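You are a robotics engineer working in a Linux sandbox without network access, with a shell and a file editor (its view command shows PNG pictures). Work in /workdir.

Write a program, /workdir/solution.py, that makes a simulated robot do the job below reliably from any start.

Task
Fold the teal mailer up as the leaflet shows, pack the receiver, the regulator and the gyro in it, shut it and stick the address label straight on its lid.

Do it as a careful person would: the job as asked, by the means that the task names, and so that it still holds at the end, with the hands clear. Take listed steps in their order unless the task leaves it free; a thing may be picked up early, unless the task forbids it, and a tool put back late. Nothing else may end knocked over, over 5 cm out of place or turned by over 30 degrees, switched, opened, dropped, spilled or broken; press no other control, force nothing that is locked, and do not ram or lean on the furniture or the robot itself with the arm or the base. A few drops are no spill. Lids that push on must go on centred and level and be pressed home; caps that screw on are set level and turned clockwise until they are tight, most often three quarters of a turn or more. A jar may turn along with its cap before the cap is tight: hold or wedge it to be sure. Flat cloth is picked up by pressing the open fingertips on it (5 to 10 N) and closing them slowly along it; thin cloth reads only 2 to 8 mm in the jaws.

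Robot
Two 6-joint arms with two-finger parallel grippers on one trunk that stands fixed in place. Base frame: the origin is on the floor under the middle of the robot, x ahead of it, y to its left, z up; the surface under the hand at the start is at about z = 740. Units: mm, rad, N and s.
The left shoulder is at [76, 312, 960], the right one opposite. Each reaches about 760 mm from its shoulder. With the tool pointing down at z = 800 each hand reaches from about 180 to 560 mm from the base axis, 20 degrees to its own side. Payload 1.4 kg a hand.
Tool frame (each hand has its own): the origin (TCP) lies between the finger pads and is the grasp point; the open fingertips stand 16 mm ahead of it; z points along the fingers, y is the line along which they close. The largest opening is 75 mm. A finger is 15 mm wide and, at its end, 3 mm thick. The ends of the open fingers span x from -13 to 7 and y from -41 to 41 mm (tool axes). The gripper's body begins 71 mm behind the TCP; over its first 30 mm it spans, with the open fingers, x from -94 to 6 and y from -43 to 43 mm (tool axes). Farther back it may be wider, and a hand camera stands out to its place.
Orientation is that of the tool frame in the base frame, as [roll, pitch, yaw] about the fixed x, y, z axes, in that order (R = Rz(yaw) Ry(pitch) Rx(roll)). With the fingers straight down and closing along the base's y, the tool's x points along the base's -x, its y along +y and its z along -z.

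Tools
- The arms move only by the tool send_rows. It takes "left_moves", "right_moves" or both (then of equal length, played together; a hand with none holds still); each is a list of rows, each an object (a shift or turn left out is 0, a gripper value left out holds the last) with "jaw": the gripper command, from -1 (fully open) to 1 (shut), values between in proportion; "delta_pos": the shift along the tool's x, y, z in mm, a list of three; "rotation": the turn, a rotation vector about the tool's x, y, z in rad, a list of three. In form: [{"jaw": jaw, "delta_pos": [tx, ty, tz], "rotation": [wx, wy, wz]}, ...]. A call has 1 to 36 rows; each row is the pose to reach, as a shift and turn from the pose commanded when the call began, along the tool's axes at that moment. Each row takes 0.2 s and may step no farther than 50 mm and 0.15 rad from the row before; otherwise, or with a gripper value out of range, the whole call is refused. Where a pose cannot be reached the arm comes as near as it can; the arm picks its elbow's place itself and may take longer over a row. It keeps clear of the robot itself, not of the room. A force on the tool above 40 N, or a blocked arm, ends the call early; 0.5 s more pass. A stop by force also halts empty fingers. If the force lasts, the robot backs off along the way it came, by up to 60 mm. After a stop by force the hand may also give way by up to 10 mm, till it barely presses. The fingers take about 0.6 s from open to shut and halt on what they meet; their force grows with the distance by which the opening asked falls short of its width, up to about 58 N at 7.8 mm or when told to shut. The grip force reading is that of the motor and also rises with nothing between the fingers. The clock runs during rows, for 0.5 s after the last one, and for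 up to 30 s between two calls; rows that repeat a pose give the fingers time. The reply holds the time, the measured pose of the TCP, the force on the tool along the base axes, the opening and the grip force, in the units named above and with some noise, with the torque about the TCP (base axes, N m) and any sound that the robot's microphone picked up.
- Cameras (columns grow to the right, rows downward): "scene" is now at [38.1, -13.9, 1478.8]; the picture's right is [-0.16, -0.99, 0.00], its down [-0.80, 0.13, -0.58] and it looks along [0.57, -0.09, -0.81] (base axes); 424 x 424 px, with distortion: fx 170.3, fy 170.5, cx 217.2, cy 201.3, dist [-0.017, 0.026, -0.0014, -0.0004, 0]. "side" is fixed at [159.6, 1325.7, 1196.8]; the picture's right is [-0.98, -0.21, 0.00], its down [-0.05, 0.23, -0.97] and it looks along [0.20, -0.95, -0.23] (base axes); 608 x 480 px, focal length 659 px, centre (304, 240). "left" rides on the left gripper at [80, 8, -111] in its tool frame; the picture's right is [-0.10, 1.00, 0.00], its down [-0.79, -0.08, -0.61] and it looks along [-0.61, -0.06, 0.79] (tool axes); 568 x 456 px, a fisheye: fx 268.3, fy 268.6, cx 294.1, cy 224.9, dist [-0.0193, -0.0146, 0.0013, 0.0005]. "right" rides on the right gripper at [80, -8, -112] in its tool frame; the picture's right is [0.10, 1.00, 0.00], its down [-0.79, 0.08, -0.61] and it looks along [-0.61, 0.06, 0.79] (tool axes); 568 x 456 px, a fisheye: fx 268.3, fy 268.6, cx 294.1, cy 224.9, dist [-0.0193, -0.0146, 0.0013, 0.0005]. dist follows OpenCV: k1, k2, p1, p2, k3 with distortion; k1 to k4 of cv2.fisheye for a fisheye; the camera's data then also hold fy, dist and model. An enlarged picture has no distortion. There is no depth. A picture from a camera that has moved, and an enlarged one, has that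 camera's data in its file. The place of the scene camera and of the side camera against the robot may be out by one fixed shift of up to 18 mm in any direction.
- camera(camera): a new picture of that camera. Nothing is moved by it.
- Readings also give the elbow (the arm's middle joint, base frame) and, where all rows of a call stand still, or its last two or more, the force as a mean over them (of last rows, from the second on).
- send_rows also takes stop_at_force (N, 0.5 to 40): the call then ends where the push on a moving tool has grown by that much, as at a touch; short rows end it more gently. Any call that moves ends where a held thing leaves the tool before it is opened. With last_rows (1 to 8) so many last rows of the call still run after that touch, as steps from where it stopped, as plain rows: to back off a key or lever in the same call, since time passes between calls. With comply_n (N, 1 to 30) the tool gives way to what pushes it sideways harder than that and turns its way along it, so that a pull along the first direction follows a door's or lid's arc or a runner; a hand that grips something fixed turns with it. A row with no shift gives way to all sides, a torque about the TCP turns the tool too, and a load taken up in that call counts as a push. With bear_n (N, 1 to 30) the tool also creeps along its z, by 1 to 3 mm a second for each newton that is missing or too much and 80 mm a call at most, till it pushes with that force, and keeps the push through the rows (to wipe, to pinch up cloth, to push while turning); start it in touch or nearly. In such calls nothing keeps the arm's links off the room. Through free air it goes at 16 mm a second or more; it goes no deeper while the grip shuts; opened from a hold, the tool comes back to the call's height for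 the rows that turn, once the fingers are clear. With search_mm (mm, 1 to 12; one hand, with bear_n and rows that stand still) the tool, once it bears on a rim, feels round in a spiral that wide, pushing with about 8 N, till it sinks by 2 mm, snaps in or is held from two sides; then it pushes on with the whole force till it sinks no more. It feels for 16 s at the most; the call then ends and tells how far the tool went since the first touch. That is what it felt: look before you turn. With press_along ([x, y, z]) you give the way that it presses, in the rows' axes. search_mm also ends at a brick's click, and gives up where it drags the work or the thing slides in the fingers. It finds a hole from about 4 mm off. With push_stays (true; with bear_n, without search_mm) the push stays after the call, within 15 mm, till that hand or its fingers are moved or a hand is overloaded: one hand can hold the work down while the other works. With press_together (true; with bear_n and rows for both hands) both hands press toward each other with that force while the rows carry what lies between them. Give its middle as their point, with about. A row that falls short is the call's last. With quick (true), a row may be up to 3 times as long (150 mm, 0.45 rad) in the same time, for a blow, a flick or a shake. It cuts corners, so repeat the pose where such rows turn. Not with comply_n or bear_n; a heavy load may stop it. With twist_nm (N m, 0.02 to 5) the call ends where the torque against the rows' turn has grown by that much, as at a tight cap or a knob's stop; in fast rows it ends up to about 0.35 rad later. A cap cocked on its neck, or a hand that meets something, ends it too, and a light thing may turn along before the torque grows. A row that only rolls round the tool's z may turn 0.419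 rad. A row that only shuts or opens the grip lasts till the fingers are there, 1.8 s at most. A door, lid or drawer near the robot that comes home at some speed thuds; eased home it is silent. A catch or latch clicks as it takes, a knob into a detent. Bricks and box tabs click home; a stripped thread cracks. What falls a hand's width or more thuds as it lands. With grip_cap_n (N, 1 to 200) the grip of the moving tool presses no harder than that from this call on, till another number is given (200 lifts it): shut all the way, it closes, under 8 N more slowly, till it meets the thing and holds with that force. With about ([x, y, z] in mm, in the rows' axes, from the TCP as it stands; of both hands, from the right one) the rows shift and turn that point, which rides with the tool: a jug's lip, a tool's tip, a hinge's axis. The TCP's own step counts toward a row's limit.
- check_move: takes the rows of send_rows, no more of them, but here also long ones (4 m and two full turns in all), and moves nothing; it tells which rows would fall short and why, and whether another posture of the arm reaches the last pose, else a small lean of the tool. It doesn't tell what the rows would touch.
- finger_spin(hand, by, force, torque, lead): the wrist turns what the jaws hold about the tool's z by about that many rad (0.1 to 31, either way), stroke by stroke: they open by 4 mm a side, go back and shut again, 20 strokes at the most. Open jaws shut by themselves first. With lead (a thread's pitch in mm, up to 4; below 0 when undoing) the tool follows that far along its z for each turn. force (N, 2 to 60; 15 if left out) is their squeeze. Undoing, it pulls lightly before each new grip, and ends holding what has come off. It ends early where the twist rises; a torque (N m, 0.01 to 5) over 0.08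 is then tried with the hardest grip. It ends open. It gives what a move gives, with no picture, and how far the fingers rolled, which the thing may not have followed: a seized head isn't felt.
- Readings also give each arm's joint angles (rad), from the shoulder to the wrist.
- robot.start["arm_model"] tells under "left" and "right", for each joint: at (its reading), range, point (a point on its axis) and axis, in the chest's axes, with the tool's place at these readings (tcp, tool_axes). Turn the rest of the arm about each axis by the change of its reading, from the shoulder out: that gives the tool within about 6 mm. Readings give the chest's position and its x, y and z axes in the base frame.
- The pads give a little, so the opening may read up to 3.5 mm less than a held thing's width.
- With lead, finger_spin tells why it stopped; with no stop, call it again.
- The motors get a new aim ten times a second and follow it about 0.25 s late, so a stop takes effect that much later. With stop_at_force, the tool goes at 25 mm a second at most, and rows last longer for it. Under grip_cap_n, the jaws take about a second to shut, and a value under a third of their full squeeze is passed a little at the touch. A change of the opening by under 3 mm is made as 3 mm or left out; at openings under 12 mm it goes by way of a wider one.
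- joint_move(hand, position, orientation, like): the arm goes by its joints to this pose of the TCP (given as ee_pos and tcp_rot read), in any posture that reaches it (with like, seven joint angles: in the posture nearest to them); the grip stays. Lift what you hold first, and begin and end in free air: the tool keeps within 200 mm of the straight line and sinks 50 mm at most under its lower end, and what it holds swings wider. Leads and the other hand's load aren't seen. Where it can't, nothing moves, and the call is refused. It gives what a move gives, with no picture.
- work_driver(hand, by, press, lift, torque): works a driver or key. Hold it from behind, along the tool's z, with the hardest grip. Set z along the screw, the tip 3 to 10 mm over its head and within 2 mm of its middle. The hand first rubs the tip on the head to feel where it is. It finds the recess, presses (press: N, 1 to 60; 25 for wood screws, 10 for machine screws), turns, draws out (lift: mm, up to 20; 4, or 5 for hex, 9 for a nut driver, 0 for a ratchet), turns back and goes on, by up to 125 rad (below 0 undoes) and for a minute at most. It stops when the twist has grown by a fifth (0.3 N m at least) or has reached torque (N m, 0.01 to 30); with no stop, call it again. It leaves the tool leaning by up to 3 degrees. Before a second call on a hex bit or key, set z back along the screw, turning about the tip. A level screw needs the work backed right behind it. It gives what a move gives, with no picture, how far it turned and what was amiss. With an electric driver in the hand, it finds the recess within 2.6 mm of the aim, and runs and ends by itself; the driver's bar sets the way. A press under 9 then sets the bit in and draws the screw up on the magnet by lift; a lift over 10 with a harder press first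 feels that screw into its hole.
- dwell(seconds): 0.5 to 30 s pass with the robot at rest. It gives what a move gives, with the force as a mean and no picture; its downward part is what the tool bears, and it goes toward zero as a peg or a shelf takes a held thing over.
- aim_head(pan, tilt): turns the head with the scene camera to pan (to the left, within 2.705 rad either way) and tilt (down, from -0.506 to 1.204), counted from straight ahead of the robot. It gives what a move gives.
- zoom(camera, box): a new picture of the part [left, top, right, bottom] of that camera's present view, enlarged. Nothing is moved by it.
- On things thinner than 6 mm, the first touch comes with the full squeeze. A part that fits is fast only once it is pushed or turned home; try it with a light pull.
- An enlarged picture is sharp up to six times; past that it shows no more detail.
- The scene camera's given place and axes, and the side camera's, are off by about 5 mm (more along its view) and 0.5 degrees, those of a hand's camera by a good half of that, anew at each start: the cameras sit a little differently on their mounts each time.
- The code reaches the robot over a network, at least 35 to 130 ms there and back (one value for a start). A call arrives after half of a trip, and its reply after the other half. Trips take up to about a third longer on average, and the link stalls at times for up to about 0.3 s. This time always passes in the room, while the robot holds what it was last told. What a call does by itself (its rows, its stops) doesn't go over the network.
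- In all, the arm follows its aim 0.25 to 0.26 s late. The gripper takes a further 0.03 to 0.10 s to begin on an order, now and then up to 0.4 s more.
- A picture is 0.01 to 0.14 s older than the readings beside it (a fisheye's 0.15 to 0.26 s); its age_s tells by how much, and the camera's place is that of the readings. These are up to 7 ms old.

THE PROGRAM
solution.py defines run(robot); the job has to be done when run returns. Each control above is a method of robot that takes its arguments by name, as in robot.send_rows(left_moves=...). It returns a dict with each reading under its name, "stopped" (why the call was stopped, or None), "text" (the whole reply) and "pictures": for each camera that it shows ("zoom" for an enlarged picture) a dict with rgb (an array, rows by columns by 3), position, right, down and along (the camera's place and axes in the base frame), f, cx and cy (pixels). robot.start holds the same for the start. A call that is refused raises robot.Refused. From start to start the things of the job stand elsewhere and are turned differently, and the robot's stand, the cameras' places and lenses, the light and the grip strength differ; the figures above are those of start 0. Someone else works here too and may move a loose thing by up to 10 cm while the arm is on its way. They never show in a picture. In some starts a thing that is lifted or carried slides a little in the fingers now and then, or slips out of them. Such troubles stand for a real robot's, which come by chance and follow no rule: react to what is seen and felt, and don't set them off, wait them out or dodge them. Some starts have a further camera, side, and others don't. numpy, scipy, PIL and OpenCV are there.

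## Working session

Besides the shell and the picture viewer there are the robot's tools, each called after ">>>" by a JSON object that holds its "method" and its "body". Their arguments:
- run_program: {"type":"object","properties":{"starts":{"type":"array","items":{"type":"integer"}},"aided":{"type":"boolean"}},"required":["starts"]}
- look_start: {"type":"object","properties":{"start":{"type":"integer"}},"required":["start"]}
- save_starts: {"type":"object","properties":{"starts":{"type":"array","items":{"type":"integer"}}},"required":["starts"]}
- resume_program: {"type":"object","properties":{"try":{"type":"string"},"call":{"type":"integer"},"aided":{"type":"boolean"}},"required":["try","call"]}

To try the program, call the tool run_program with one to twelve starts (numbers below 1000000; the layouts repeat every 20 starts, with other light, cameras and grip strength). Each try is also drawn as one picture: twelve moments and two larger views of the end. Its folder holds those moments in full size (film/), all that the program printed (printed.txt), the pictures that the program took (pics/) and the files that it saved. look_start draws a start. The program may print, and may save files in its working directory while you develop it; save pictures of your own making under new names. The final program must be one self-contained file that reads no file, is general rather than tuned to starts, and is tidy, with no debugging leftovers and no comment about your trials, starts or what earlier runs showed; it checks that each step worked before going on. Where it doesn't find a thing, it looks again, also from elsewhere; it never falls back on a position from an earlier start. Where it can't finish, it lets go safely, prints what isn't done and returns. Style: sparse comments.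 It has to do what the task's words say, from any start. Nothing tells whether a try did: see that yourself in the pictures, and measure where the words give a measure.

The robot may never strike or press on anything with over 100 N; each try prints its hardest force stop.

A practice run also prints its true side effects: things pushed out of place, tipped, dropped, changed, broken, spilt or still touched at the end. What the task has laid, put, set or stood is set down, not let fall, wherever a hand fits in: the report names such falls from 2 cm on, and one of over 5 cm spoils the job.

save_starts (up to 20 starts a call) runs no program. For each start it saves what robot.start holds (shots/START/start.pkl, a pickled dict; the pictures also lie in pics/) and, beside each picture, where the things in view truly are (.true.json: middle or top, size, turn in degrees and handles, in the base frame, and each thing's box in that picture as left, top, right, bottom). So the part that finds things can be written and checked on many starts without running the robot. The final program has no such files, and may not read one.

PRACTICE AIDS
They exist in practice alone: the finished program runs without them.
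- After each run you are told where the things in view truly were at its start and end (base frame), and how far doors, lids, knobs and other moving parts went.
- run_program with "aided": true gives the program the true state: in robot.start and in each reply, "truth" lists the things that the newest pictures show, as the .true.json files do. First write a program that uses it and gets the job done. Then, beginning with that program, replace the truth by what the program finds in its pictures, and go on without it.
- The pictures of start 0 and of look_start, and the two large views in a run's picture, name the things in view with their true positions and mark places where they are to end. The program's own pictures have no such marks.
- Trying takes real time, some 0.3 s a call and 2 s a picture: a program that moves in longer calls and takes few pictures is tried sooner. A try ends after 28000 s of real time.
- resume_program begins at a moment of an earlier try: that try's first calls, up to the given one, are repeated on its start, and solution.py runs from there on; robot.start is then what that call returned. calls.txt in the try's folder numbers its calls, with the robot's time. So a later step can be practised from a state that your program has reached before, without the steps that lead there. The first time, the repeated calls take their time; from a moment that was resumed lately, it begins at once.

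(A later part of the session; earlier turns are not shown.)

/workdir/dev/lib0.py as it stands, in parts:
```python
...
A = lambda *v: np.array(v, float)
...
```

```bash
cd /workdir; cat > dev/t2.py <<'EOF'
import sys; sys.path.insert(0,'/workdir/dev')
from lib0 import *
from scipy.optimize import least_squares
res=pickle.load(open('/workdir/dev/pnp.pkl','rb'))
J=[0,1,3,4,5,6]
class Arm:
    def __init__(s,m):
        s.q0=np.array(m['at'])[J]; s.pt=np.array(m['point'])[J]+[0,0,960]; s.ax=np.array(m['axis'])[J]; s.ax/=np.linalg.norm(s.ax,axis=1)[:,None]
        s.p0=np.array(m['tcp'])+[0,0,960]; s.R0=Rot.from_matrix(np.array(m['tool_axes']).T).as_matrix()
    def fk(s,q,full=False):
        R=np.eye(3); t=np.zeros(3); pts=[]; axs=[]
        for i in range(6):
            pts.append(R@s.pt[i]+t); axs.append(R@s.ax[i])
            Q=Rot.from_rotvec(s.ax[i]*(q[i]-s.q0[i])).as_matrix()
            t=t+R@(s.pt[i]-Q@s.pt[i]); R=R@Q
        if full: return R@s.p0+t,R@s.R0,np.array(pts),np.array(axs)
        return R@s.p0+t,R@s.R0
def grav(a,q):
    p,R,pts,axs=a.fk(q,True)
    coms=[(1,(pts[1]+pts[2])/2,1.2),(2,(pts[2]+pts[3])/2,0.9),(3,pts[4],0.45),(4,pts[5],0.4),(5,p+R@A(-40,0,-95),0.6)]
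    return np.array([sum(axs[j]@np.cross(c-pts[j],[0,0,-9.81e-3*m]) for k,c,m in coms if k>=j) for j in range(6)])
if __name__=='__main__':
  for run,D in res.items():
    st=pickle.load(open(f'/workdir/shots/{run.split("start")[1]}/start.pkl','rb'))
    for h in('right','left'):
        a=Arm(st['arm_model'][h]); E=[d for d in D if d[0]==h]
        print(run,h,'fk err',np.abs([a.fk(d[1][J])[0]-d[2] for d in E]).max(0))
        G=np.array([grav(a,d[1][J]) for d in E])
        def pred(x,d,g):
            q=d[1][J]; p0,R0=a.fk(q); p,R=a.fk(q+x[:6]+x[12:18]*np.tanh(g/0.03)+x[18:24]*g)
            return np.r_[p-p0+R@x[6:9],Rot.from_matrix(R@R0.T).as_rotvec()+R@x[9:12]]
        for mode in (0,1):
            sd=np.r_[[.04]*6,[2.5]*3,[.005]*3,[.015*mode+1e-6]*6,[.003*mode+1e-6]*6]
            f=lambda x:np.r_[np.concatenate([(pred(x,d,g)-d[4])/[1,1,1,.004,.004,.004] for d,g in zip(E,G)]),x/sd]
            x=least_squares(f,np.zeros(24),x_scale=sd).x
            r=np.array([pred(x,d,g)-d[4] for d,g in zip(E,G)])
            print('  off',np.degrees(x[:6]),'cam',x[6:9],np.degrees(x[9:12]),'bl',np.degrees(x[12:18]),'flex',np.degrees(x[18:]),'rms',r[:,:3].std(0),np.degrees(r[:,3:].std(0)))
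        if run.endswith('12'):
            for d,g in zip(E,G):
                q=d[1][J]; p,R,pts,axs=a.fk(q,True)
                Jm=np.r_[np.cross(axs,p-pts).T,axs.T]
                e=d[4]-np.r_[R@x[6:9],R@x[9:12]]
                print('     dq',np.degrees(np.linalg.solve(Jm,e)),'g',np.array2string(g,precision=2),'q',np.degrees(q).round())
EOF
python3 dev/t2.py
```

```text
008_start12 right fk err [0.5 0.6 0.4]
  off [ 0.3 -0.9  1.8 -2.2  0.3 -0.6] cam [ 2.5  0.6 -1.8] [ 0.2 -0.3 -0. ] bl [-0. -0.  0.  0.  0.  0.] flex [ 0.  0.  0.  0. -0.  0.] rms [1.  0.7 0.9] [0.2 0.2 0.2]
  off [ 0.3 -1.8  1.4 -2.3  0.4 -0.6] cam [ 2.3  0.7 -1.4] [ 0.2 -0.4 -0. ] bl [ 0.  -0.3  0.2  0.2  0.   0.7] flex [ 0.   0.1  0.   0.1 -0.   0. ] rms [0.8 0.7 0.7] [0.2 0.1 0.2]
     dq [ 0.4 -0.9  1.4 -1.9  0.4 -0.4] g [ 0.   10.13  4.78  0.18  0.01 -0.  ] q [34. 44. 47. 87. 90. 17.]
     dq [ 0.3 -1.   1.8 -2.1  0.6 -0.3] g [ 0.   11.22  4.87  0.17  0.01 -0.  ] q [38. 56. 49. 74. 90. 19.]
     dq [ 0.5 -1.2  2.5 -2.6  0.6 -0.4] g [ 0.   11.86  4.79  0.14  0.01  0.  ] q [37. 68. 44. 69. 90. 19.]
     dq [ 0.5 -0.6  1.4 -1.9  0.5 -0.3] g [ 0.   11.39  4.63  0.11 -0.01 -0.  ] q [ 35.  62.  57.  62.  90. -29.]
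     dq [ 0.4 -0.9  1.9 -2.3  0.5 -0.3] g [ 0.   10.73  4.48  0.13 -0.02 -0.  ] q [ 37.  55.  71.  55.  90. -72.]
     dq [ 0.3 -1.   1.8 -2.2  0.5 -0.5] g [ 0.   10.22  4.4   0.22  0.26 -0.  ] q [ 25.  50.  82.  47.  60. -83.]
     dq [ 0.3 -0.8  1.6 -2.1  0.3 -0.8] g [ 0.   11.25  4.59  0.17  0.28 -0.01] q [20. 61. 63. 55. 59.  1.]
     dq [ 0.2 -0.8  1.6 -2.2  0.2 -1.3] g [ 0.   11.44  4.28 -0.06  0.45 -0.02] q [ 13.  69.  57.  62.  35. -10.]
     dq [ 0.3 -1.1  1.5 -1.4  0.4 -0.7] g [ 0.   10.26  4.79  0.8  -0.05  0.  ] q [32. 46. 90. 20. 96. 11.]
     dq [ 0.3 -1.1  2.  -2.1  0.4 -0.8] g [ 0.   11.33  5.16  0.9   0.16  0.  ] q [ 25.  54.  75.  23.  69. -33.]
     dq [ 0.2 -3.9  7.7 -5.1  0.  -0.9] g [ 0.   12.26  4.83  0.12  0.   -0.  ] q [20. 77. 27. 77. 90.  1.]
     dq [ 0.3 -0.9  1.7 -2.2 -0.  -0.9] g [ 0.   10.7   4.44  0.1  -0.   -0.  ] q [14. 55. 71. 56. 90. -5.]
     dq [ 0.2 -1.2  2.6 -2.7  0.6 -0.5] g [ 0.   11.89  4.82  0.15  0.01 -0.  ] q [37. 68. 43. 69. 90. 18.]
     dq [ 0.3 -1.9  4.1 -3.4  0.5 -0.3] g [ 0.   11.62  4.72  0.1   0.01  0.  ] q [38. 65. 29. 89. 90. 19.]
008_start12 left fk err [0.5 0.6 0.8]
  off [ 0.7 -2.1  3.3 -3.8  0.5  2.2] cam [0.8 3.1 5.1] [-0.1  0.  -0.1] bl [-0. -0.  0. -0.  0.  0.] flex [-0.  0.  0. -0.  0.  0.] rms [2.2 1.5 1.7] [0.3 0.2 0.2]
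  off [ 0.8 -3.2  2.1 -3.5  0.6  2.4] cam [0.4 3.5 5. ] [-0.   0.1 -0.1] bl [-0.  -0.4  0.3 -0.5  0.2  0.7] flex [-0.   0.1  0.3  0.   0.1  0. ] rms [1.5 1.2 0.9] [0.3 0.2 0.2]
     dq [ 0.8 -3.1  5.  -4.6  0.5  2.6] g [ 0.   10.14  4.78  0.18  0.02 -0.  ] q [34. 45. 47. 88. 90. 50.]
     dq [ 0.7 -2.9  5.1 -4.9  0.6  2.5] g [ 0.   11.19  4.86  0.16  0.02 -0.  ] q [37. 56. 50. 74. 90. 56.]
     dq [ 0.8 -3.   5.6 -5.3  0.6  2.4] g [ 0.   11.63  4.79  0.17  0.02 -0.  ] q [36. 64. 51. 65. 90. 55.]
     dq [ 1.  -2.4  4.1 -4.3  0.6  2.7] g [ 0.   10.89  4.52  0.11  0.    0.  ] q [35. 56. 68. 57. 90. 10.]
     dq [ 1.  -2.9  5.3 -5.5  0.8  2.8] g [ 0.   10.68  4.47  0.12 -0.01 -0.  ] q [ 38.  54.  72.  55.  90. -32.]
     dq [ 1.1 -2.8  4.2 -4.8  1.3  2.6] g [ 0.    8.56  4.28  0.78  0.15 -0.  ] q [ 31.  34. 112.  10.  72. -35.]
     dq [ 0.5 -2.1  2.7 -3.5  0.4  1.8] g [ 0.    8.75  4.13  0.74  0.21 -0.01] q [ 23.  37. 110.  10.  68.  46.]
     dq [ 0.3 -2.1  2.8 -3.4  0.3  1.4] g [ 0.    8.18  3.24  1.07  0.3  -0.02] q [ 16.  40. 126. -27.  47.  51.]
     dq [ 1.  -2.   2.6 -2.8  0.7  2.8] g [ 0.    9.58  4.57  0.59 -0.18 -0.  ] q [ 36.  41.  95.  28. 111.  52.]
     dq [ 1.1 -2.6  3.7 -3.8  1.2  2.3] g [ 0.    9.55  4.64  1.04 -0.01  0.  ] q [ 26.  40. 104.   2.  91.   1.]
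     dq [ 0.6 -2.4  3.6 -4.3  0.2  1.9] g [0.   9.5  4.23 0.16 0.01 0.  ] q [20. 44. 90. 46. 91. 38.]
     dq [ 0.6 -2.1  2.8 -3.8  0.2  1.9] g [0.   7.65 3.68 0.13 0.01 0.  ] q [ 19.  31. 113.  36.  91.  38.]
     dq [ 0.5 -3.   5.5 -5.3  0.6  2.3] g [ 0.   11.64  4.78  0.16  0.02  0.  ] q [36. 64. 51. 65. 90. 55.]
     dq [ 0.8 -5.7 10.9 -7.9  0.7  2.6] g [ 0.   11.42  4.75  0.15  0.02  0.  ] q [37. 61. 31. 88. 90. 56.]
008_start18 right fk err [0.4 0.5 0.6]
  off [-0.4  2.  -3.3  4.4  2.3 -0.5] cam [-2.5  5.4  0.5] [ 0.1 -0.  -0.1] bl [-0.  0. -0.  0. -0.  0.] flex [ 0. -0.  0.  0. -0.  0.] rms [1.8 2.4 0.9] [0.3 0.2 0.3]
  off [-0.4  2.5 -3.1  3.9  2.3 -0.5] cam [-2.4  5.2  0.6] [ 0.1 -0.  -0.1] bl [-0.   0.3 -0.4  0.5 -0.1  0.3] flex [ 0.  -0.1  0.1  0.3 -0.1  0. ] rms [1.5 2.3 0.8] [0.3 0.2 0.3]
008_start18 left fk err [0.4 0.5 0.4]
  off [-1.3  0.4  0.3  0.5 -0.9  3.3] cam [-3.8 -0.2 -2.7] [ 0.3 -0.1 -0. ] bl [ 0.  0.  0.  0. -0.  0.] flex [ 0.  0.  0.  0. -0.  0.] rms [1.7 1.2 1. ] [0.3 0.3 0.4]
  off [-1.3 -0.2 -0.1  0.4 -0.9  3.3] cam [-3.7 -0.  -2.7] [ 0.3 -0.  -0.1] bl [-0.  -0.  -0.   0.1 -0.   0.1] flex [-0.   0.1  0.1  0.3 -0.2  0. ] rms [1.3 1.3 0.7] [0.3 0.3 0.3]
```

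```bash
cd /workdir; cat > dev/t3.py <<'EOF'
import sys; sys.path.insert(0,'/workdir/dev')
from t2 import *
def design(a,q,g):
    p,R,pts,axs=a.fk(q,True)
    Jm=np.r_[np.cross(axs,p-pts).T,axs.T]
    Z=np.zeros((3,3)); B={}
    B['off']=Jm*.04; B['cam']=np.block([[R*3,Z],[Z,R*.004]])
    B['base']=np.r_[np.eye(3),Z]*3
    B['tilt']=np.r_[np.cross(np.eye(3),p-pts[0]).T,np.eye(3)]*.006
    L=np.diff(np.vstack([pts,p]),axis=0)[1:]; L/=np.linalg.norm(L,axis=1)[:,None]
    B['len']=np.r_[L.T,0*L.T]*2
    B['slope']=Jm*(q-a.q0)*.01
    B['cyc']=np.hstack([Jm*np.sin(q),Jm*np.cos(q)])*.008
    B['bl']=Jm*np.tanh(g/.03)*.01; B['flex']=Jm*g*.002
    return B,Jm
data=[]
for run,D in res.items():
    st=pickle.load(open(f'/workdir/shots/{run.split("start")[1]}/start.pkl','rb'))
    for h in('right','left'):
        a=Arm(st['arm_model'][h]); E=[d for d in D if d[0]==h]
        data.append([(design(a,d[1][J],grav(a,d[1][J])),d[4]) for d in E])
w=1/np.array([.7,.7,.7,.002,.002,.002])
for keys in (['off','cam'],)+tuple(['off','cam',k] for k in ('base','tilt','len','slope','cyc','bl','flex'))+(['off','cam','base','tilt'],['off','cam','base','tilt','len'],['off','cam','base','tilt','len','slope','cyc','bl','flex']):
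    out=[]
    for E in data:
        X=[np.hstack([B[k] for k in keys])*w[:,None] for (B,_),y in E]; Y=[y*w for _,y in E]; r=[]
        for i in range(len(E)):
            Xi=np.vstack(X[:i]+X[i+1:]); Yi=np.concatenate(Y[:i]+Y[i+1:])
            x=np.linalg.solve(Xi.T@Xi+np.eye(Xi.shape[1]),Xi.T@Yi); r.append((X[i]@x-Y[i])/w)
        r=np.array(r); out.append(np.r_[np.sqrt((r[:,:3]**2).mean(0)),np.degrees(np.sqrt((r[:,3:]**2).mean()))])
    print(keys,*out)
EOF
python3 dev/t3.py
```

```text
['off', 'cam'] [1.3 0.9 1.  0.2] [2.9 1.9 2.  0.3] [2.5 3.1 1.2 0.3] [1.9 2.2 1.2 0.4]
['off', 'cam', 'base'] [1.1 1.  0.7 0.2] [1.  1.1 0.9 0.2] [0.9 1.  0.6 0.2] [1.2 0.9 0.7 0.3]
['off', 'cam', 'tilt'] [1.3 0.8 0.9 0.2] [2.8 2.  1.6 0.2] [2.2 2.8 1.2 0.3] [1.7 2.  0.7 0.3]
['off', 'cam', 'len'] [1.  0.8 1.  0.2] [1.  0.8 1.4 0.2] [1.9 3.1 1.3 0.3] [1.8 2.1 1.2 0.4]
['off', 'cam', 'slope'] [1.4 1.  1.1 0.2] [2.  1.7 1.5 0.3] [1.4 1.8 0.9 0.2] [1.7 2.1 1.2 0.3]
['off', 'cam', 'cyc'] [1.1 0.9 0.9 0.2] [2.1 1.8 1.4 0.3] [1.4 1.8 0.9 0.2] [1.6 2.1 1.2 0.3]
['off', 'cam', 'bl'] [1.2 0.8 1.  0.2] [2.8 1.8 2.  0.3] [2.6 3.1 1.2 0.3] [1.9 2.2 1.2 0.4]
['off', 'cam', 'flex'] [1.2 0.9 0.9 0.2] [2.1 1.9 1.4 0.2] [2.3 3.  1.1 0.3] [1.6 2.2 0.9 0.4]
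['off', 'cam', 'base', 'tilt'] [1.1 0.9 0.6 0.2] [1.  1.1 0.7 0.2] [0.8 1.  0.6 0.2] [1.  0.9 0.4 0.2]
['off', 'cam', 'base', 'tilt', 'len'] [0.9 0.9 0.8 0.2] [0.8 0.8 0.9 0.2] [0.8 1.  0.6 0.2] [1.  0.9 0.5 0.2]
['off', 'cam', 'base', 'tilt', 'len', 'slope', 'cyc', 'bl', 'flex'] [0.9 0.9 0.5 0.2] [0.9 0.7 0.6 0.1] [0.7 0.9 0.5 0.1] [0.8 0.8 0.6 0.1]
```

```bash
cd /workdir; cat > dev/t4.py <<'EOF'
import sys; sys.path.insert(0,'/workdir/dev')
from lib0 import *
from scipy.optimize import least_squares
J=[0,1,3,4,5,6]
def ry(a): c,s=np.cos(a),np.sin(a); return np.array([[c,0,s],[0,1,0],[-s,0,c]])
def rx(a): c,s=np.cos(a),np.sin(a); return np.array([[1,0,0],[0,c,-s],[0,s,c]])
def rzz(a): c,s=np.cos(a),np.sin(a); return np.array([[c,-s,0],[s,c,0],[0,0,1]])
def fk(q,sg,G):
    # sg +1 right, -1 left
    R=rzz(sg*q[0]); p=A(G[7],-sg*G[8],G[9])+R@A(G[0],0,0)
    p=p+R@ry(q[1])@A(0,0,G[1]); p=p+R@ry(q[1]+q[2]-G[6])@A(0,0,G[2])
    R=R@ry(q[1]+q[2]+q[3]); p=p+R@A(0,0,G[3])
    R=R@rx(sg*(q[4]-np.pi/2))@rzz(sg*q[5])
    return p+R@A(G[4],G[10],G[5]),R
D=[]
for run in('008_start12','008_start18','007_start12'):
    for n,k,r in pickle.load(open(f'/workdir/runs/{run}/log.pkl','rb')):
        if 'left_ee_pos' in r:
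            for h,sg in(('right',1),('left',-1)): D.append((np.array(r[h+'_joint angles'])[J],sg,A(*r[h+'_ee_pos']),Rot.from_euler('xyz',r[h+'_tcp_rot']).as_matrix()))
G0=A(20,264,252.3,73.7,41.7,167.2,.2402,60,300,960,0)
for sg in(1,-1): print(sg,np.max([np.degrees(Rot.from_matrix(fk(q,s,G0)[1]@R.T).magnitude()) for q,s,p,R in D if s==sg]))
r=least_squares(lambda G:np.r_[np.concatenate([fk(q,s,G)[0]-p for q,s,p,R in D]),(G-G0)[7:10]*10],G0); np.set_printoptions(precision=4); print(r.x,np.abs(r.fun).max())
np.set_printoptions(precision=2)
def ik(p,R,sg,G=r.x):
    W=p-R@A(G[4],0,G[5])-A(60,-300*sg,960); a=np.arctan2(W[1],W[0]); Q=rzz(-a)@R
    pitch=np.arctan2(Q[0,2],Q[2,2])%(2*np.pi); Q=ry(-pitch)@Q
    b=np.arctan2(-Q[1,2],Q[2,2]); Q=rx(-b)@Q; c=np.arctan2(Q[1,0],Q[0,0])
    u,v=np.hypot(W[0],W[1])-G[0]-G[3]*np.sin(pitch),W[2]-G[3]*np.cos(pitch)
    e=np.arccos(np.clip((u*u+v*v-G[1]**2-G[2]**2)/(2*G[1]*G[2]),-1,1))
    q1=np.arctan2(u,v)-np.arctan2(G[2]*np.sin(e),G[1]+G[2]*np.cos(e)); q2=e+G[6]
    return A(sg*a,q1,q2,pitch-q1-q2,np.pi/2+sg*b,sg*c)
print(np.max([np.abs(ik(p,R,s)-q) for q,s,p,R in D],0))
for run,st in(('008_start18',18),('007_start12',12)):
    s0=pickle.load(open(f'/workdir/shots/{st}/start.pkl','rb'))
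    cmd={h:(A(*s0[h+'_ee_pos']),Rot.from_euler('xyz',s0[h+'_tcp_rot']).as_matrix()) for h in('left','right')}
    E={h:[] for h in cmd}
    for n,k,r in pickle.load(open(f'/workdir/runs/{run}/log.pkl','rb')):
        if n!='send_rows': continue
        for h,sg in(('right',1),('left',-1)):
            if h+'_moves' not in k: continue
            p0,R0=cmd[h]; Q=[ik(p0,R0,sg)]
            for w in k[h+'_moves']: cmd[h]=(p0+R0@w['delta_pos'],R0@Rot.from_rotvec(w['rotation']).as_matrix()); Q.append(ik(*cmd[h],sg))
            E[h].append((Q[-1]-Q[-2],Q[-1]-np.array(r[h+'_joint angles'])[J]))
    for h in E:
        if len(E[h])<8: continue
        v=np.array([e[0] for e in E[h]]); d=np.degrees([e[1] for e in E[h]])
        print(run,h)
        for j in range(6): print('  ',j,'pos',d[v[:,j]>.004,j][:12],'neg',d[v[:,j]<-.004,j][:12])
EOF
python3 dev/t4.py
```

```text
1 0.2113424401352068
-1 0.2412677984404552
[ 19.9246 264.0378 252.3624  73.9604  43.9601 166.2995   0.24    59.9431 300.0518 959.9925  -0.0269] 0.9955907368021144
[0.   0.01 0.01 0.01 0.   0.  ]
008_start18 left
   0 pos [0.04 0.14 0.15 0.27 0.05 0.14 0.25] neg [-0.03 -0.23 -0.13 -0.12 -0.31 -0.22]
   1 pos [0.31 0.24 0.89 1.08 0.52 0.81 0.38 0.57] neg [-0.8  -0.54 -0.39 -0.67]
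   2 pos [-0.14 -0.41  0.35 -0.03  0.28  0.28  0.3   0.26  0.48] neg [-0.67  0.15 -0.79 -0.14 -0.3  -0.65]
   3 pos [ 0.05  0.56 -0.15 -0.01  0.17] neg [-0.06  0.15  0.22 -0.14  0.15 -0.08 -0.26 -0.52 -0.3  -0.4 ]
   4 pos [0.46] neg [-0.4  -0.17 -0.45 -0.56 -0.53]
   5 pos [ 0.39  0.14  0.33  0.39  0.5   0.07 -0.06  0.38  0.37] neg [-0.42 -0.27 -0.46 -0.35 -0.47]
008_start18 right
   0 pos [0.11 0.15 0.27 0.21] neg [-0.19 -0.3  -0.24 -0.23 -0.34 -0.38 -0.11 -0.28 -0.24]
   1 pos [ 0.64  0.49  0.72  0.65  0.61 -0.23  0.7   0.81  0.61] neg [-1.   -0.93 -1.02 -0.96]
   2 pos [0.52 0.4  0.47 0.17 0.39] neg [-0.55 -0.6  -0.22 -0.15 -0.66 -0.49 -0.14  0.08]
   3 pos [0.46 0.17 0.72 0.51 0.03 0.06] neg [-0.23 -0.2  -0.51 -0.54  0.17  0.14 -0.25]
   4 pos [0.36 0.5 ] neg [-0.42 -0.72 -0.73]
   5 pos [0.23 0.36 0.57 0.31] neg [-0.59 -0.49 -0.33 -0.53 -0.52 -0.37 -0.51 -0.35 -0.01]
007_start12 right
   0 pos [0.03 0.16 0.06 0.22 0.22] neg [-0.54 -0.28 -0.48 -0.28 -0.37 -0.39 -0.39 -0.14 -0.37 -0.24 -0.22 -0.1 ]
   1 pos [ 0.63  0.22  2.45  2.52  0.72  0.76 -0.14  0.38  0.73  0.56  0.61  0.52] neg [-0.04 -0.87 -0.46 -0.69 -0.77 -1.03 -0.8 ]
   2 pos [0.57 1.07 0.26 0.07 0.52 0.32 0.32] neg [-0.66  0.04 -0.48 -0.46 -0.6  -0.71 -0.23 -0.2  -0.33 -0.38 -0.82 -0.24]
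   3 pos [-5.62 -1.25  0.36  0.44  0.24 -0.04 -0.07  0.15  0.31  0.29  0.17  0.29] neg [-0.4  -0.47 -3.17 -0.43 -0.38 -0.49 -0.06 -0.15 -0.33 -0.26 -0.23]
   4 pos [] neg [-0.13]
   5 pos [0.44 0.17 0.49 0.49] neg [-0.19 -1.08 -0.31 -0.42 -0.34 -0.38 -0.35 -0.44 -0.25 -0.38 -0.2  -0.24]
```

```bash
cd /workdir; cat > dev/core.py <<'EOF'
import numpy as np
import cv2
from scipy.ndimage import map_coordinates
from scipy.optimize import least_squares
from scipy.spatial.transform import Rotation

HANDS = ('right', 'left')
SIGN = {'right': 1, 'left': -1}
TABLE = 740.0
TIP = np.array([0.0, 0.0, 16.0])


def V(*v):
    return np.array(v, float)


def unit(v):
    v = np.asarray(v, float)
    return v / np.linalg.norm(v, axis=-1, keepdims=True)


def rx(a):
    c, s = np.cos(a), np.sin(a)
    return np.array([[1, 0, 0], [0, c, -s], [0, s, c]])


def ry(a):
    c, s = np.cos(a), np.sin(a)
    return np.array([[c, 0, s], [0, 1, 0], [-s, 0, c]])


def rz(a):
    c, s = np.cos(a), np.sin(a)
    return np.array([[c, -s, 0], [s, c, 0], [0, 0, 1]])


def turn(w):
    return cv2.Rodrigues(np.array(w, float))[0]


def turn_of(R):
    return Rotation.from_matrix(R).as_rotvec()


def ori(z, x):
    """The tool's axes, from where its fingers point and the side its camera is on."""
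    z = unit(z)
    x = unit(np.asarray(x, float) - z * np.dot(x, z))
    return np.stack([x, np.cross(z, x), z], 1)


def cosd(a):
    return np.cos(np.radians(a))


def sind(a):
    return np.sin(np.radians(a))


# ---------------------------------------------------------------- arms

class Arm:
    """Kinematics of one arm, and the map between its readings and its true pose."""
    UPPER, FORE, BEND, WRIST, FLANGE = 264.0, 252.4, 0.24, 74.0, V(44, 0, 166.3)
    LOW = V(-2.583, -1.535, 0.30, -1.535, 0.035, -2.059)
    HIGH = V(3.019, 2.059, 3.054, 1.535, 3.106, 2.059)
    FRICTION = np.radians([0.2, 0.7, 0.42, 0.28, 0.42, 0.38])
    # joint offsets, base shift, base tilt, camera shift, camera turn
    SPREAD = np.r_[[0.04] * 6, [4.0] * 3, [0.006] * 3, [3.0] * 3, [0.004] * 3]

    def __init__(self, hand):
        self.hand, self.sign = hand, SIGN[hand]
        self.root = V(60, -300 * self.sign, 960)
        self.cal = np.zeros(18)
        self.slack = np.zeros(6)
        self.trim = np.zeros(6)
        self.sent = self.goal = self.q = None

    def fk(self, q, links=False):
        R = rz(self.sign * q[0])
        shoulder = self.root + R[:, 0] * 20
        elbow = shoulder + R @ V(np.sin(q[1]), 0, np.cos(q[1])) * self.UPPER
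        a = q[1] + q[2] - self.BEND
        wrist = elbow + R @ V(np.sin(a), 0, np.cos(a)) * self.FORE
        R = R @ ry(q[1] + q[2] + q[3])
        hub, motor = wrist + R[:, 2] * self.WRIST, R[:, 0]
        R = R @ rx(self.sign * (q[4] - np.pi / 2)) @ rz(self.sign * q[5])
        p = hub + R @ self.FLANGE
        return (p, R, shoulder, elbow, wrist, hub, motor) if links else (p, R)

    def ik(self, p, R):
        """Joint angles for a pose, and how far they stay from their ends (rad)."""
        w = p - R @ self.FLANGE - self.root
        yaw = np.arctan2(w[1], w[0])
        Q = rz(-yaw) @ R
        pitch = np.arctan2(Q[0, 2], Q[2, 2]) % (2 * np.pi)
        Q = ry(-pitch) @ Q
        swing = np.arctan2(-Q[1, 2], Q[2, 2])
        Q = rx(-swing) @ Q
        u = np.hypot(w[0], w[1]) - 20 - self.WRIST * np.sin(pitch)
        v = w[2] - self.WRIST * np.cos(pitch)
        c = (u * u + v * v - self.UPPER ** 2 - self.FORE ** 2) / (2 * self.UPPER * self.FORE)
        e = np.arccos(np.clip(c, -1, 1))
        lift = np.arctan2(u, v) - np.arctan2(self.FORE * np.sin(e), self.UPPER + self.FORE * np.cos(e))
        q = V(self.sign * yaw, lift, e + self.BEND, pitch - lift - e - self.BEND,
              np.pi / 2 + self.sign * swing, self.sign * np.arctan2(Q[1, 0], Q[0, 0]))
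        return q, min((q - self.LOW).min(), (self.HIGH - q).min()) - max(c - 1, 0) * 2

    def true(self, q, cal=None):
        cal = self.cal if cal is None else cal
        p, R = self.fk(q + cal[:6])
        B = turn(cal[9:12])
        return self.root + cal[6:9] + B @ (p - self.root), B @ R

    def solve(self, p, R):
        """The readings at which the tool truly has this pose."""
        B = turn(self.cal[9:12])
        q, _ = self.ik(self.root + B.T @ (p - self.root - self.cal[6:9]), B.T @ R)
        q = q - self.cal[:6]
        return q, min((q - self.LOW).min(), (self.HIGH - q).min())


def project(cam, P):
    d = (np.asarray(P, float) - cam['p']) @ cam['R']
    x, y, z = d[..., 0], d[..., 1], d[..., 2]
    k = cam['dist']
    if cam['fisheye']:
        r = np.hypot(x, y) + 1e-9
        t = np.arctan2(r, z)
        s = np.minimum(t, 1.5) ** 2
        t = t * (1 + s * (k[0] + s * (k[1] + s * (k[2] + s * k[3]))))
        x, y = x * t / r, y * t / r
    else:
        z = np.maximum(z, 1e-3)
        x, y = x / z, y / z
        if k is not None:
            s = np.minimum(x * x + y * y, 4)
            g = 1 + s * (k[0] + s * (k[1] + s * k[4]))
            x, y = (x * g + 2 * k[2] * x * y + k[3] * (s + 2 * x * x),
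                    y * g + k[2] * (s + 2 * y * y) + 2 * k[3] * x * y)
    return np.stack([cam['cx'] + cam['f'] * x, cam['cy'] + cam['fy'] * y], -1)


def camera_of(pic):
    R = Rotation.from_matrix(np.stack([pic['right'], pic['down'], pic['along']], 1)).as_matrix()
    return dict(rgb=np.asarray(pic['rgb']), p=V(*pic['position']), R=R, f=pic['f'], fy=pic.get('fy', pic['f']),
                cx=pic['cx'], cy=pic['cy'], dist=pic.get('dist'), fisheye=pic.get('model') == 'fisheye')


class Motion:
    """Moves both hands along paths of true poses."""

    def __init__(self, robot):
        self.robot = robot
        self.arm = {h: Arm(h) for h in HANDS}
        self.note(robot.start)
        for h in HANDS:
            self.resync(h)

    def note(self, reply):
        if 'left_ee_pos' in reply:
            self.reply = reply
            for h, arm in self.arm.items():
                arm.read = (V(*reply[h + '_ee_pos']), Rotation.from_euler('xyz', reply[h + '_tcp_rot']).as_matrix())
                arm.q = arm.ik(*arm.read)[0]
        return reply

    def call(self, name, **args):
        return self.note(getattr(self.robot, name)(**args))

    def resync(self, h):
        arm = self.arm[h]
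        arm.sent, arm.goal = arm.read, arm.q.copy()
        arm.slack[:] = 0
        arm.trim[:] = 0

    def pose(self, h):
        """True pose of the fingertips."""
        p, R = self.arm[h].true(self.arm[h].q)
        return p + R @ TIP, R

    def aim(self, h):
        p, R = self.arm[h].true(self.arm[h].goal)
        return p + R @ TIP, R

    def width(self, h):
        return self.reply[h + '_gripper_width']

    def move(self, paths, speed=200.0, rate=0.6, **extra):
        """paths: for each hand a list of (fingertip place, axes[, jaw]); both lists run in step."""
        at = {h: self.aim(h) for h in paths}
        last = {h: self.arm[h].goal for h in paths}
        steps = {h: [] for h in paths}
        for k in range(max(len(w) for w in paths.values())):
            legs, n = {}, 1
            for h, way in paths.items():
                w = way[min(k, len(way) - 1)]
                p = at[h][0] if w[0] is None else np.asarray(w[0], float)
                R = at[h][1] if w[1] is None else w[1]
                spin = turn_of(at[h][1].T @ R)
                legs[h] = (p, R, spin, w[2] if len(w) > 2 else None)
                n = max(n, np.linalg.norm(p - at[h][0]) / (0.2 * speed), np.linalg.norm(spin) / (0.2 * rate))
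            n = int(np.ceil(n - 1e-6))
            for h, (p, R, spin, jaw) in legs.items():
                for i in range(1, n + 1):
                    Q = at[h][1] @ turn(spin * i / n)
                    q, _ = self.arm[h].solve(at[h][0] + (p - at[h][0]) * i / n - Q @ TIP, Q)
                    steps[h].append((q, jaw))
                at[h] = (p, R)
        return self.play(steps, **extra)

    def play(self, steps, **extra):
        total = len(next(iter(steps.values())))
        for first in range(0, total, 36):
            args, ends = {}, {}
            for h, seq in steps.items():
                arm, rows = self.arm[h], []
                p0, R0 = arm.sent
                for q, jaw in seq[first:first + 36]:
                    q = np.clip(q, arm.LOW + 0.015, arm.HIGH - 0.015)
                    arm.slack = np.clip(arm.slack + (q - arm.goal) / 0.004, -1, 1)
                    arm.goal = q
                    p, R = ends[h] = arm.fk(q + arm.slack * arm.FRICTION + arm.trim)
                    rows.append({'delta_pos': (R0.T @ (p - p0)).tolist(), 'rotation': turn_of(R0.T @ R).tolist()})
                    if jaw is not None:
                        rows[-1]['jaw'] = float(jaw)
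                args[h + '_moves'] = rows
            reply = self.call('send_rows', **args, **extra)
            for h in steps:
                self.arm[h].sent = ends[h]
            short = [h for h in steps if f'{h} hand out of reach' in reply['text']]
            if reply['stopped'] or short:
                for h in steps:
                    self.resync(h)
                return False
        return True
EOF
cat > dev/devlib.py <<'EOF'


import pickle, base64
np.set_printoptions(precision=1, suppress=True, linewidth=200)
SHORT = {'front wall':'F','back wall':'B','lid':'L','right outer wall':'Ro','right wall top':'Rt','right inner wall':'Ri','left outer wall':'Lo','left wall top':'Lt','left inner wall':'Li','right front ear':'Rfe','left front ear':'Lfe','right back ear':'Rbe','left back ear':'Lbe','right lid wing':'Rw','left lid wing':'Lw'}
class Dev(Motion):
    def __init__(s, robot):
        s.log = []; s.T = {}; s.n = 0
        super().__init__(robot)
        if STATE:
            st = pickle.loads(base64.b64decode(STATE))
            for h in HANDS: s.arm[h].__dict__.update(st['arm'][h])
            s.O, s.M, s.cams, s.n = st['O'], st['M'], st['cams'], st['n']
        else:
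            s.frame(); s.cams = {k: camera_of(v) for k, v in robot.start['pictures'].items()}
            for c in s.cams.values(): c.pop('rgb')
            key = tuple(s.T['teal mailer']['centre'][:2])
            for h in HANDS:
                if key in CAL: s.arm[h].cal = V(*CAL[key][h])
    def mark(s):
        pickle.dump(dict(arm={h: s.arm[h].__dict__ for h in HANDS}, O=s.O, M=s.M, cams=s.cams, n=s.n), open(f'state{s.n}.pkl', 'wb')); print('MARK', s.n)
    def note(s, r):
        for t in r.get('truth', []): s.T[t['name'].replace('teal mailer ', '')] = t
        return super().note(r)
    def call(s, name, **k):
        r = super().call(name, **k); s.n += 1; s.log.append((name, k, r))
        e = ' | '.join(l for l in r['text'].split('\n') if not l.startswith(('left_', 'right_', 'clock', 'chest', 'head', 'left joints allow', 'right joints allow', 'stops so far')))
        if e and name not in ('zoom', 'camera'): print(f'[{s.n}]  !', e[:250])
        return r
    def frame(s):
        m = s.T['teal mailer']; s.O = V(m['centre'][0], m['centre'][1], 740); s.M = rz(np.radians(m['yaw']))
    def go(s, speed=200., rate=0.6, extra={}, **paths):
        P = {}
        for k, way in paths.items():
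            way = way if isinstance(way, list) else [way]
            P[{'r': 'right', 'l': 'left'}[k]] = [(None if w[0] is None else s.O+s.M@V(*w[0]), None if len(w) < 2 or w[1] is None else s.M@w[1], *w[2:]) for w in way]
        return s.move(P, speed, rate, **extra)
    def tip(s, h): return s.M.T@(s.pose(h)[0]-s.O)
    def st(s, hs='', tag=''):
        tr = {t['name'].replace('teal mailer ', ''): t for t in s.reply.get('truth', [])}
        m = tr.get('teal mailer')
        mm = '' if m is None else f"box{(s.M.T@(V(*m['centre'])-s.O)).round().astype(int)} {m['yaw']-np.degrees(np.arctan2(s.M[1,0], s.M[0,0])):.0f} t{m['tilt']}"
        o = ''
        for k in hs:
            h = {'r': 'right', 'l': 'left'}[k]
            o += f" {k}{s.tip(h).round().astype(int)} d{(s.M.T@(s.aim(h)[0]-s.pose(h)[0])).round().astype(int)} F{(s.M.T@V(*s.reply[h+'_force'])).round().astype(int)}"
        print(f'[{s.n}]', tag, o, mm, ' '.join(f"{SHORT.get(n, n)}={t['now']:.0f}" for n, t in tr.items() if 'now' in t and abs(t['now']) > 1.5))
    def lk(s, cam, P, half):
        c = s.cams[cam]; u = project(c, s.O+s.M@V(*P)); half *= c['f']/np.linalg.norm(s.O+s.M@V(*P)-c['p'])
        return s.call('zoom', camera=cam, box=[float(u[0]-half), float(u[1]-half), float(u[0]+half), float(u[1]+half)])
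    def cam(s, c): return s.call('camera', camera=c)
    def save(s): s.mark(); pickle.dump(s.log, open('log.pkl', 'wb'))
EOF
cat > dev/mkcal.py <<'EOF'
import sys,pickle; sys.path.insert(0,'/workdir/dev')
from core import *
np.set_printoptions(precision=1,suppress=True,linewidth=200)
res=pickle.load(open('/workdir/dev/pnp.pkl','rb')); CAL={}
for run,D in res.items():
    st=pickle.load(open(f'/workdir/shots/{run.split("start")[1]}/start.pkl','rb'))
    key={'12':(411.,-11.),'18':(311.,-14.)}[run.split("start")[1]]; CAL[key]={}
    for h in HANDS:
        a=Arm(h); E=[d for d in D if d[0]==h]
        def f(x):
            r=[x/a.SPREAD]
            for _,q,p,R,e,sd in E:
                tp,tR=a.true(a.ik(p,R)[0],x)
                r.append((tp+tR@x[12:15]-p-e[:3])/.8); r.append(turn_of(tR@turn(x[15:])@(turn(e[3:])@R).T)/.003)
            return np.concatenate(r)
        o=least_squares(f,np.zeros(18),x_scale=a.SPREAD); x=o.x; CAL[key][h]=[round(float(v),5) for v in x]
        print(run,h,np.degrees(x[:6]),x[6:9],np.degrees(x[9:12]),x[12:15],np.degrees(x[15:]),o.fun[18:].std().round(2),np.sqrt(np.diag(np.linalg.inv(o.jac.T@o.jac)))[12:15])
open('/workdir/dev/cal.py','w').write(f'CAL = {CAL}\n')
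EOF
python3 dev/mkcal.py
cat > mk <<'EOF'
#!/bin/bash
# mk exp.py [run call]
cd /workdir; { cat dev/core.py dev/cal.py; if [ -n "$2" ]; then echo "STATE = '$(base64 -w0 runs/$(printf %03d $2)_*/state$3.pkl)'"; else echo "STATE = None"; fi; cat dev/devlib.py $1; } > solution.py
EOF
cat > dev/e3.py <<'EOF'
def run(robot):
    b = Dev(robot)
    VL = ori((0.5,0,-0.87),(0,-1,0))
    VR = ori((-0.2,0,-1),(1,0,0))
    b.go(r=((60,-135,150),VR,1), l=((-70,35,150),VL,1))
    b.go(r=((60,-130,12),), l=((-70,35,15),)); b.st('rl')
    b.go(r=((60,-130,-1),), l=((-70,35,-16),), speed=20); b.st('rl')
    def arc(a, r): return ((60,-56.5-r*cosd(a)-3, max(1.5+r*sind(a)-5, -1)),)
    b.go(r=arc(0,54), speed=20); b.st('r')
    for a in (15,30,45):
        b.go(r=arc(a,54), speed=40); b.st('r', a)
    b.go(r=[arc(30,66), arc(30,90)], speed=40); b.st('r', 'rel')
    b.call('dwell', seconds=10); b.st('r', 'dwell')
    b.go(r=arc(10,80))
    for a in (15,30,45,60,75,90):
        b.go(r=arc(a,54), speed=40); b.st('r', a)
    b.lk('side', (0,0,30), 150)
    b.go(r=[arc(70,66), arc(50,80), arc(40,95)], speed=40); b.st('r', 'rel')
    b.call('dwell', seconds=10); b.st('r', 'dwell')
    b.go(r=arc(40,75))
    for a in (50,70,90,105,120,135):
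        b.go(r=arc(a,54), speed=40); b.st('r', a)
    b.lk('side', (0,0,30), 150)
    b.go(r=[arc(110,66), arc(80,80), arc(50,95)], speed=40); b.st('r', 'rel')
    b.call('dwell', seconds=10); b.st('r', 'dwell')
    b.go(r=arc(50,75))
    for a in (70,90,105,120,135,150,160):
        b.go(r=arc(a,54), speed=40); b.st('r', a)
    b.lk('side', (0,0,30), 150)
    b.go(r=[arc(140,60), arc(110,66), arc(80,80), arc(50,95)], speed=40); b.st('r', 'rel')
    b.call('dwell', seconds=10); b.st('r', 'dwell')
    b.call('dwell', seconds=30); b.st('r', 'dwell')
    b.lk('side', (0,0,30), 150)
    b.save()
EOF
./mk dev/e3.py
```

```text
008_start12 right [ 0.   0.7  0.5 -1.8  0.2 -0.8] [-4.6  0.1 -0.3] [ 0.2 -0.8  0. ] [ 1.3  0.7 -2.5] [ 0.1 -0.2 -0. ] 0.87 [0.4 0.5 0.7]
008_start12 left [-0.   0.7  0.2 -3.   0.2  1.7] [-12.8   1.9  -0. ] [-0.1 -0.9  0. ] [-0.5  0.9  3.5] [-0.2  0.3 -0. ] 0.9 [0.4 0.5 0.7]
008_start18 right [0.5 0.2 0.5 3.1 1.9 0.2] [14.3  2.4 -4.3] [ 0.2 -0.6  0. ] [-1.1  4.1 -1.6] [ 0.3 -0.  -0. ] 0.97 [0.4 0.5 0.7]
008_start18 left [-0.2  0.8  0.6  0.5 -1.7  4.4] [ 6.   6.6 -1.4] [ 0.1 -1.1  0. ] [-3.4 -0.9 -2.3] [ 0.1 -0.2 -0. ] 0.8 [0.4 0.4 0.6]
```

>>> {"method": "run_program", "body": {"starts": [12], "aided": true}}

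```text
start 12: the program ran to its end; ended at 121 s after 42 calls; force stops 0; side effects: ml box is still touched; picture: runs/009_start12/film.png
truly, at the start (base frame, mm): teal mailer middle [411.0, -11.0, 741.0], turned -71.0 degrees; receiver middle [618.0, 360.0, 752.0], turned -156.0 degrees; teal mailer inside top [415.0, -10.0, 743.0], turned -71.0 degrees; regulator middle [584.0, 427.0, 753.0], turned -149.0 degrees; gyro middle [652.0, 294.0, 752.0], turned -147.0 degrees; address label middle [442.0, -373.0, 815.0], turned -59.0 degrees; sunscreen middle [365.0, 585.0, 781.0], turned -100.0 degrees; stopwatch middle [364.0, 666.0, 748.0], turned -75.0 degrees; label feeder middle [483.0, -348.0, 777.0], turned -59.0 degrees; field tray middle [495.0, 630.0, 755.0], turned 0.0 degrees; teal mailer right front ear middle [365.0, -147.0, 741.0], turned to -0.0 degrees (shut 90.0, open 0.0); teal mailer right inner wall middle [473.0, -195.0, 741.0], turned to 0.0 degrees (shut 90.0, open 0.0); teal mailer right wall top middle [462.0, -163.0, 741.0], turned to 0.0 degrees (shut 90.0, open 0.0); teal mailer right outer wall middle [451.0, -129.0, 741.0], turned to -0.0 degrees (shut 90.0, open 0.0); teal mailer front wall middle [328.0, -39.0, 741.0], turned to 0.0 degrees (shut 90.0, open 0.0)
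truly, at the end (base frame, mm): teal mailer middle [414.0, -18.0, 741.0], turned -72.0 degrees; receiver middle [618.0, 360.0, 752.0], turned -156.0 degrees; teal mailer inside top [418.0, -17.0, 743.0], turned -72.0 degrees; regulator middle [584.0, 427.0, 753.0], turned -149.0 degrees; gyro middle [652.0, 294.0, 752.0], turned -147.0 degrees; address label middle [442.0, -373.0, 815.0], turned -59.0 degrees; teal mailer left outer wall middle [375.0, 100.0, 742.0], turned to 0.0 degrees (shut 90.0, open 0.0); teal mailer left back ear middle [460.0, 118.0, 742.0], turned to 0.0 degrees (shut 90.0, open 0.0); teal mailer left wall top middle [364.0, 133.0, 742.0], turned to -0.0 degrees (shut 90.0, open 0.0); teal mailer back wall middle [498.0, 9.0, 741.0], turned to 0.0 degrees (shut 90.0, open 0.0); teal mailer front wall middle [331.0, -46.0, 742.0], turned to 0.0 degrees (shut 90.0, open 0.0); teal mailer right front ear middle [368.0, -155.0, 742.0], turned to -0.0 degrees (shut 90.0, open 0.0); teal mailer left inner wall middle [353.0, 166.0, 742.0], turned to -0.0 degrees (shut 90.0, open 0.0); teal mailer left front ear middle [296.0, 64.0, 742.0], turned to 0.0 degrees (shut 90.0, open 0.0); teal mailer left lid wing middle [547.0, 136.0, 741.0], turned to 0.0 degrees (shut 90.0, open 0.0); teal mailer lid middle [580.0, 36.0, 742.0], turned to -0.0 degrees (shut 90.0, open 0.0)
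truly, parts that move: teal mailer right front ear turns from 90 (shut) to 0 (open) degrees: -0 at the start, -0 to -0 on the way, -0 at the end; teal mailer right inner wall turns from 90 (shut) to 0 (open) degrees: 0 at the start, 0 to 0 on the way, 0 at the end; teal mailer right wall top turns from 90 (shut) to 0 (open) degrees: 0 at the start, 0 to 0 on the way, -0 at the end; teal mailer right outer wall turns from 90 (shut) to 0 (open) degrees: -0 at the start, -0 to -0 on the way, 0 at the end; teal mailer front wall turns from 90 (shut) to 0 (open) degrees: 0 at the start, 0 to 0 on the way, 0 at the end; teal mailer left outer wall turns from 90 (shut) to 0 (open) degrees: -0 at the start, -0 to -0 on the way, 0 at the end; teal mailer left back ear turns from 90 (shut) to 0 (open) degrees: 0 at the start, 0 to 0 on the way, 0 at the end; teal mailer left wall top turns from 90 (shut) to 0 (open) degrees: 0 at the start, 0 to 0 on the way, -0 at the end
[2]   r[  61 -132   10] d[-1  2  2] F[ 0 -1  1] l[-69  34  18] d[-1  1 -3] F[0 0 1] box[0 0 1] 0 t0 
[3]   r[  60 -132   -1] d[0 2 0] F[0 0 4] l[-64  34   2] d[ -6   1 -18] F[-4 -2  9] box[5 0 1] -1 t0 
[4]   r[  60 -130    0] d[ 0 17 -1] F[ 0 -4  4] box[5 0 1] -1 t0 
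[5] 15  r[  60 -116   10] d[0 4 1] F[ 0 -1 -1] box[5 0 1] -1 t0 
[6] 30  r[  57 -108   23] d[3 2 0] F[ 1 -2  1] box[5 0 1] -1 t0 
[7] 45  r[ 57 -99  34] d[3 2 1] F[ 1 -1 -1] box[5 0 1] -1 t0 
[8] rel  r[  59 -140   42] d[1 3 0] F[0 2 0] box[5 0 1] -1 t0 
[9] dwell  r[  59 -141   42] d[1 3 0] F[0 2 0] box[5 0 1] -1 t0 
[11] 15  r[  58 -114    9] d[2 3 1] F[ 0 -1  1] box[5 0 1] -1 t0 
[12] 30  r[  58 -107   24] d[ 2  1 -1] F[0 1 0] box[5 0 1] -1 t0 
[13] 45  r[ 58 -98  35] d[2 0 0] F[ 0  0 -1] box[5 0 1] -1 t0 
[14] 60  r[ 57 -87  43] d[3 0 0] F[ 0 -2  0] box[5 0 1] -1 t0 
[15] 75  r[ 59 -74  47] d[1 1 1] F[ 1 -3  0] box[6 0 1] -1 t0 
[16] 90  r[ 59 -62  50] d[1 2 1] F[ 0 -1  0] box[6 0 1] -1 t0 
[18] rel  r[  58 -133   57] d[2 1 0] F[-1  3 -1] box[6 0 1] -1 t0 
[19] dwell  r[  58 -133   57] d[2 1 0] F[0 2 0] box[6 0 1] -1 t0 
[21] 50  r[ 59 -97  37] d[1 3 1] F[ 0 -1  0] box[6 0 1] -1 t0 
[22] 70  r[ 59 -79  46] d[1 1 1] F[-1 -1  0] box[6 0 1] -1 t0 
[23] 90  r[ 59 -61  50] d[1 2 1] F[ 0 -2  0] box[6 0 1] -1 t0 
[24] 105  r[ 60 -47  48] d[0 1 0] F[ 0 -1  1] box[6 0 1] -1 t0 
[25] 120  r[ 59 -34  43] d[1 2 1] F[ 1 -2  0] box[6 0 1] -1 t0 
[26] 135  r[ 60 -22  34] d[0 1 1] F[ 0 -2  0] box[7 1 1] -1 t0 
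[28] rel  r[  60 -121   68] d[0 0 1] F[ 0  1 -1] box[7 1 1] -1 t0 
[29] dwell  r[  60 -121   68] d[0 1 2] F[0 1 0] box[7 1 1] -1 t0 
[31] 70  r[ 59 -77  46] d[ 1 -1  1] F[ 0 -2  0] box[7 1 1] -1 t0 
[32] 90  r[ 59 -60  50] d[1 1 1] F[ 1 -2  1] box[7 1 1] -1 t0 
[33] 105  r[ 59 -47  48] d[1 1 1] F[ 0 -4  0] box[8 1 1] -1 t0 
[34] 120  r[ 61 -34  43] d[-1  1  1] F[ 1 -4  0] box[8 1 1] -1 t0 
[35] 135  r[ 60 -22  33] d[0 1 2] F[ 0 -2  1] box[8 1 1] -1 t0 
[36] 150  r[ 59 -12  23] d[1 0 0] F[ 1 -3  1] box[8 1 1] -1 t0 
[37] 160  r[ 60 -10  14] d[0 1 1] F[ 0 -3  0] box[8 1 1] -1 t0 
[39] rel  r[  60 -120   68] d[0 0 1] F[0 2 0] box[8 1 1] -1 t0 
[40] dwell  r[  60 -121   68] d[0 0 1] F[0 1 0] box[8 1 1] -1 t0 
[41] dwell  r[  60 -121   69] d[0 1 1] F[0 1 0] box[8 1 1] -1 t0 
MARK 42
```

```bash
cd /workdir; head -12 runs/009_start12/printed.txt
```

```text
[2]   r[  61 -132   10] d[-1  2  2] F[ 0 -1  1] l[-69  34  18] d[-1  1 -3] F[0 0 1] box[0 0 1] 0 t0 
[3]   r[  60 -132   -1] d[0 2 0] F[0 0 4] l[-64  34   2] d[ -6   1 -18] F[-4 -2  9] box[5 0 1] -1 t0 
[4]   r[  60 -130    0] d[ 0 17 -1] F[ 0 -4  4] box[5 0 1] -1 t0 
[5] 15  r[  60 -116   10] d[0 4 1] F[ 0 -1 -1] box[5 0 1] -1 t0 
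[6] 30  r[  57 -108   23] d[3 2 0] F[ 1 -2  1] box[5 0 1] -1 t0 
[7] 45  r[ 57 -99  34] d[3 2 1] F[ 1 -1 -1] box[5 0 1] -1 t0 
[8] rel  r[  59 -140   42] d[1 3 0] F[0 2 0] box[5 0 1] -1 t0 
[9] dwell  r[  59 -141   42] d[1 3 0] F[0 2 0] box[5 0 1] -1 t0 
[11] 15  r[  58 -114    9] d[2 3 1] F[ 0 -1  1] box[5 0 1] -1 t0 
[12] 30  r[  58 -107   24] d[ 2  1 -1] F[0 1 0] box[5 0 1] -1 t0 
[13] 45  r[ 58 -98  35] d[2 0 0] F[ 0  0 -1] box[5 0 1] -1 t0 
[14] 60  r[ 57 -87  43] d[3 0 0] F[ 0 -2  0] box[5 0 1] -1 t0 
```

```bash
cd /workdir; python3 - <<'EOF'
s=open('/workdir/dev/e3.py').read()
s=s.replace("""    b.go(r=arc(0,54), speed=20); b.st('r')
""","""    b.go(r=arc(0,52), speed=20); b.st('r')
    b.go(r=((60,-111,2),), speed=2); b.st('r')
    b.go(r=((60,-111,5),), speed=2); b.st('r')
""").replace("(60,-130,","(60,-126,").replace("b.go(r=arc(10,80))","b.go(r=[arc(10,85),arc(0,85),((60,-128,0),)], speed=30)\n    b.go(r=arc(0,52), speed=20); b.go(r=((60,-111,5),), speed=2)")
s=s.replace("VL = ori((0.5,0,-0.87)","VL = ori((0.3,0,-0.87)")
open('/workdir/dev/e3.py','w').write(s)
EOF
./mk dev/e3.py
```

```text
(no output)
```

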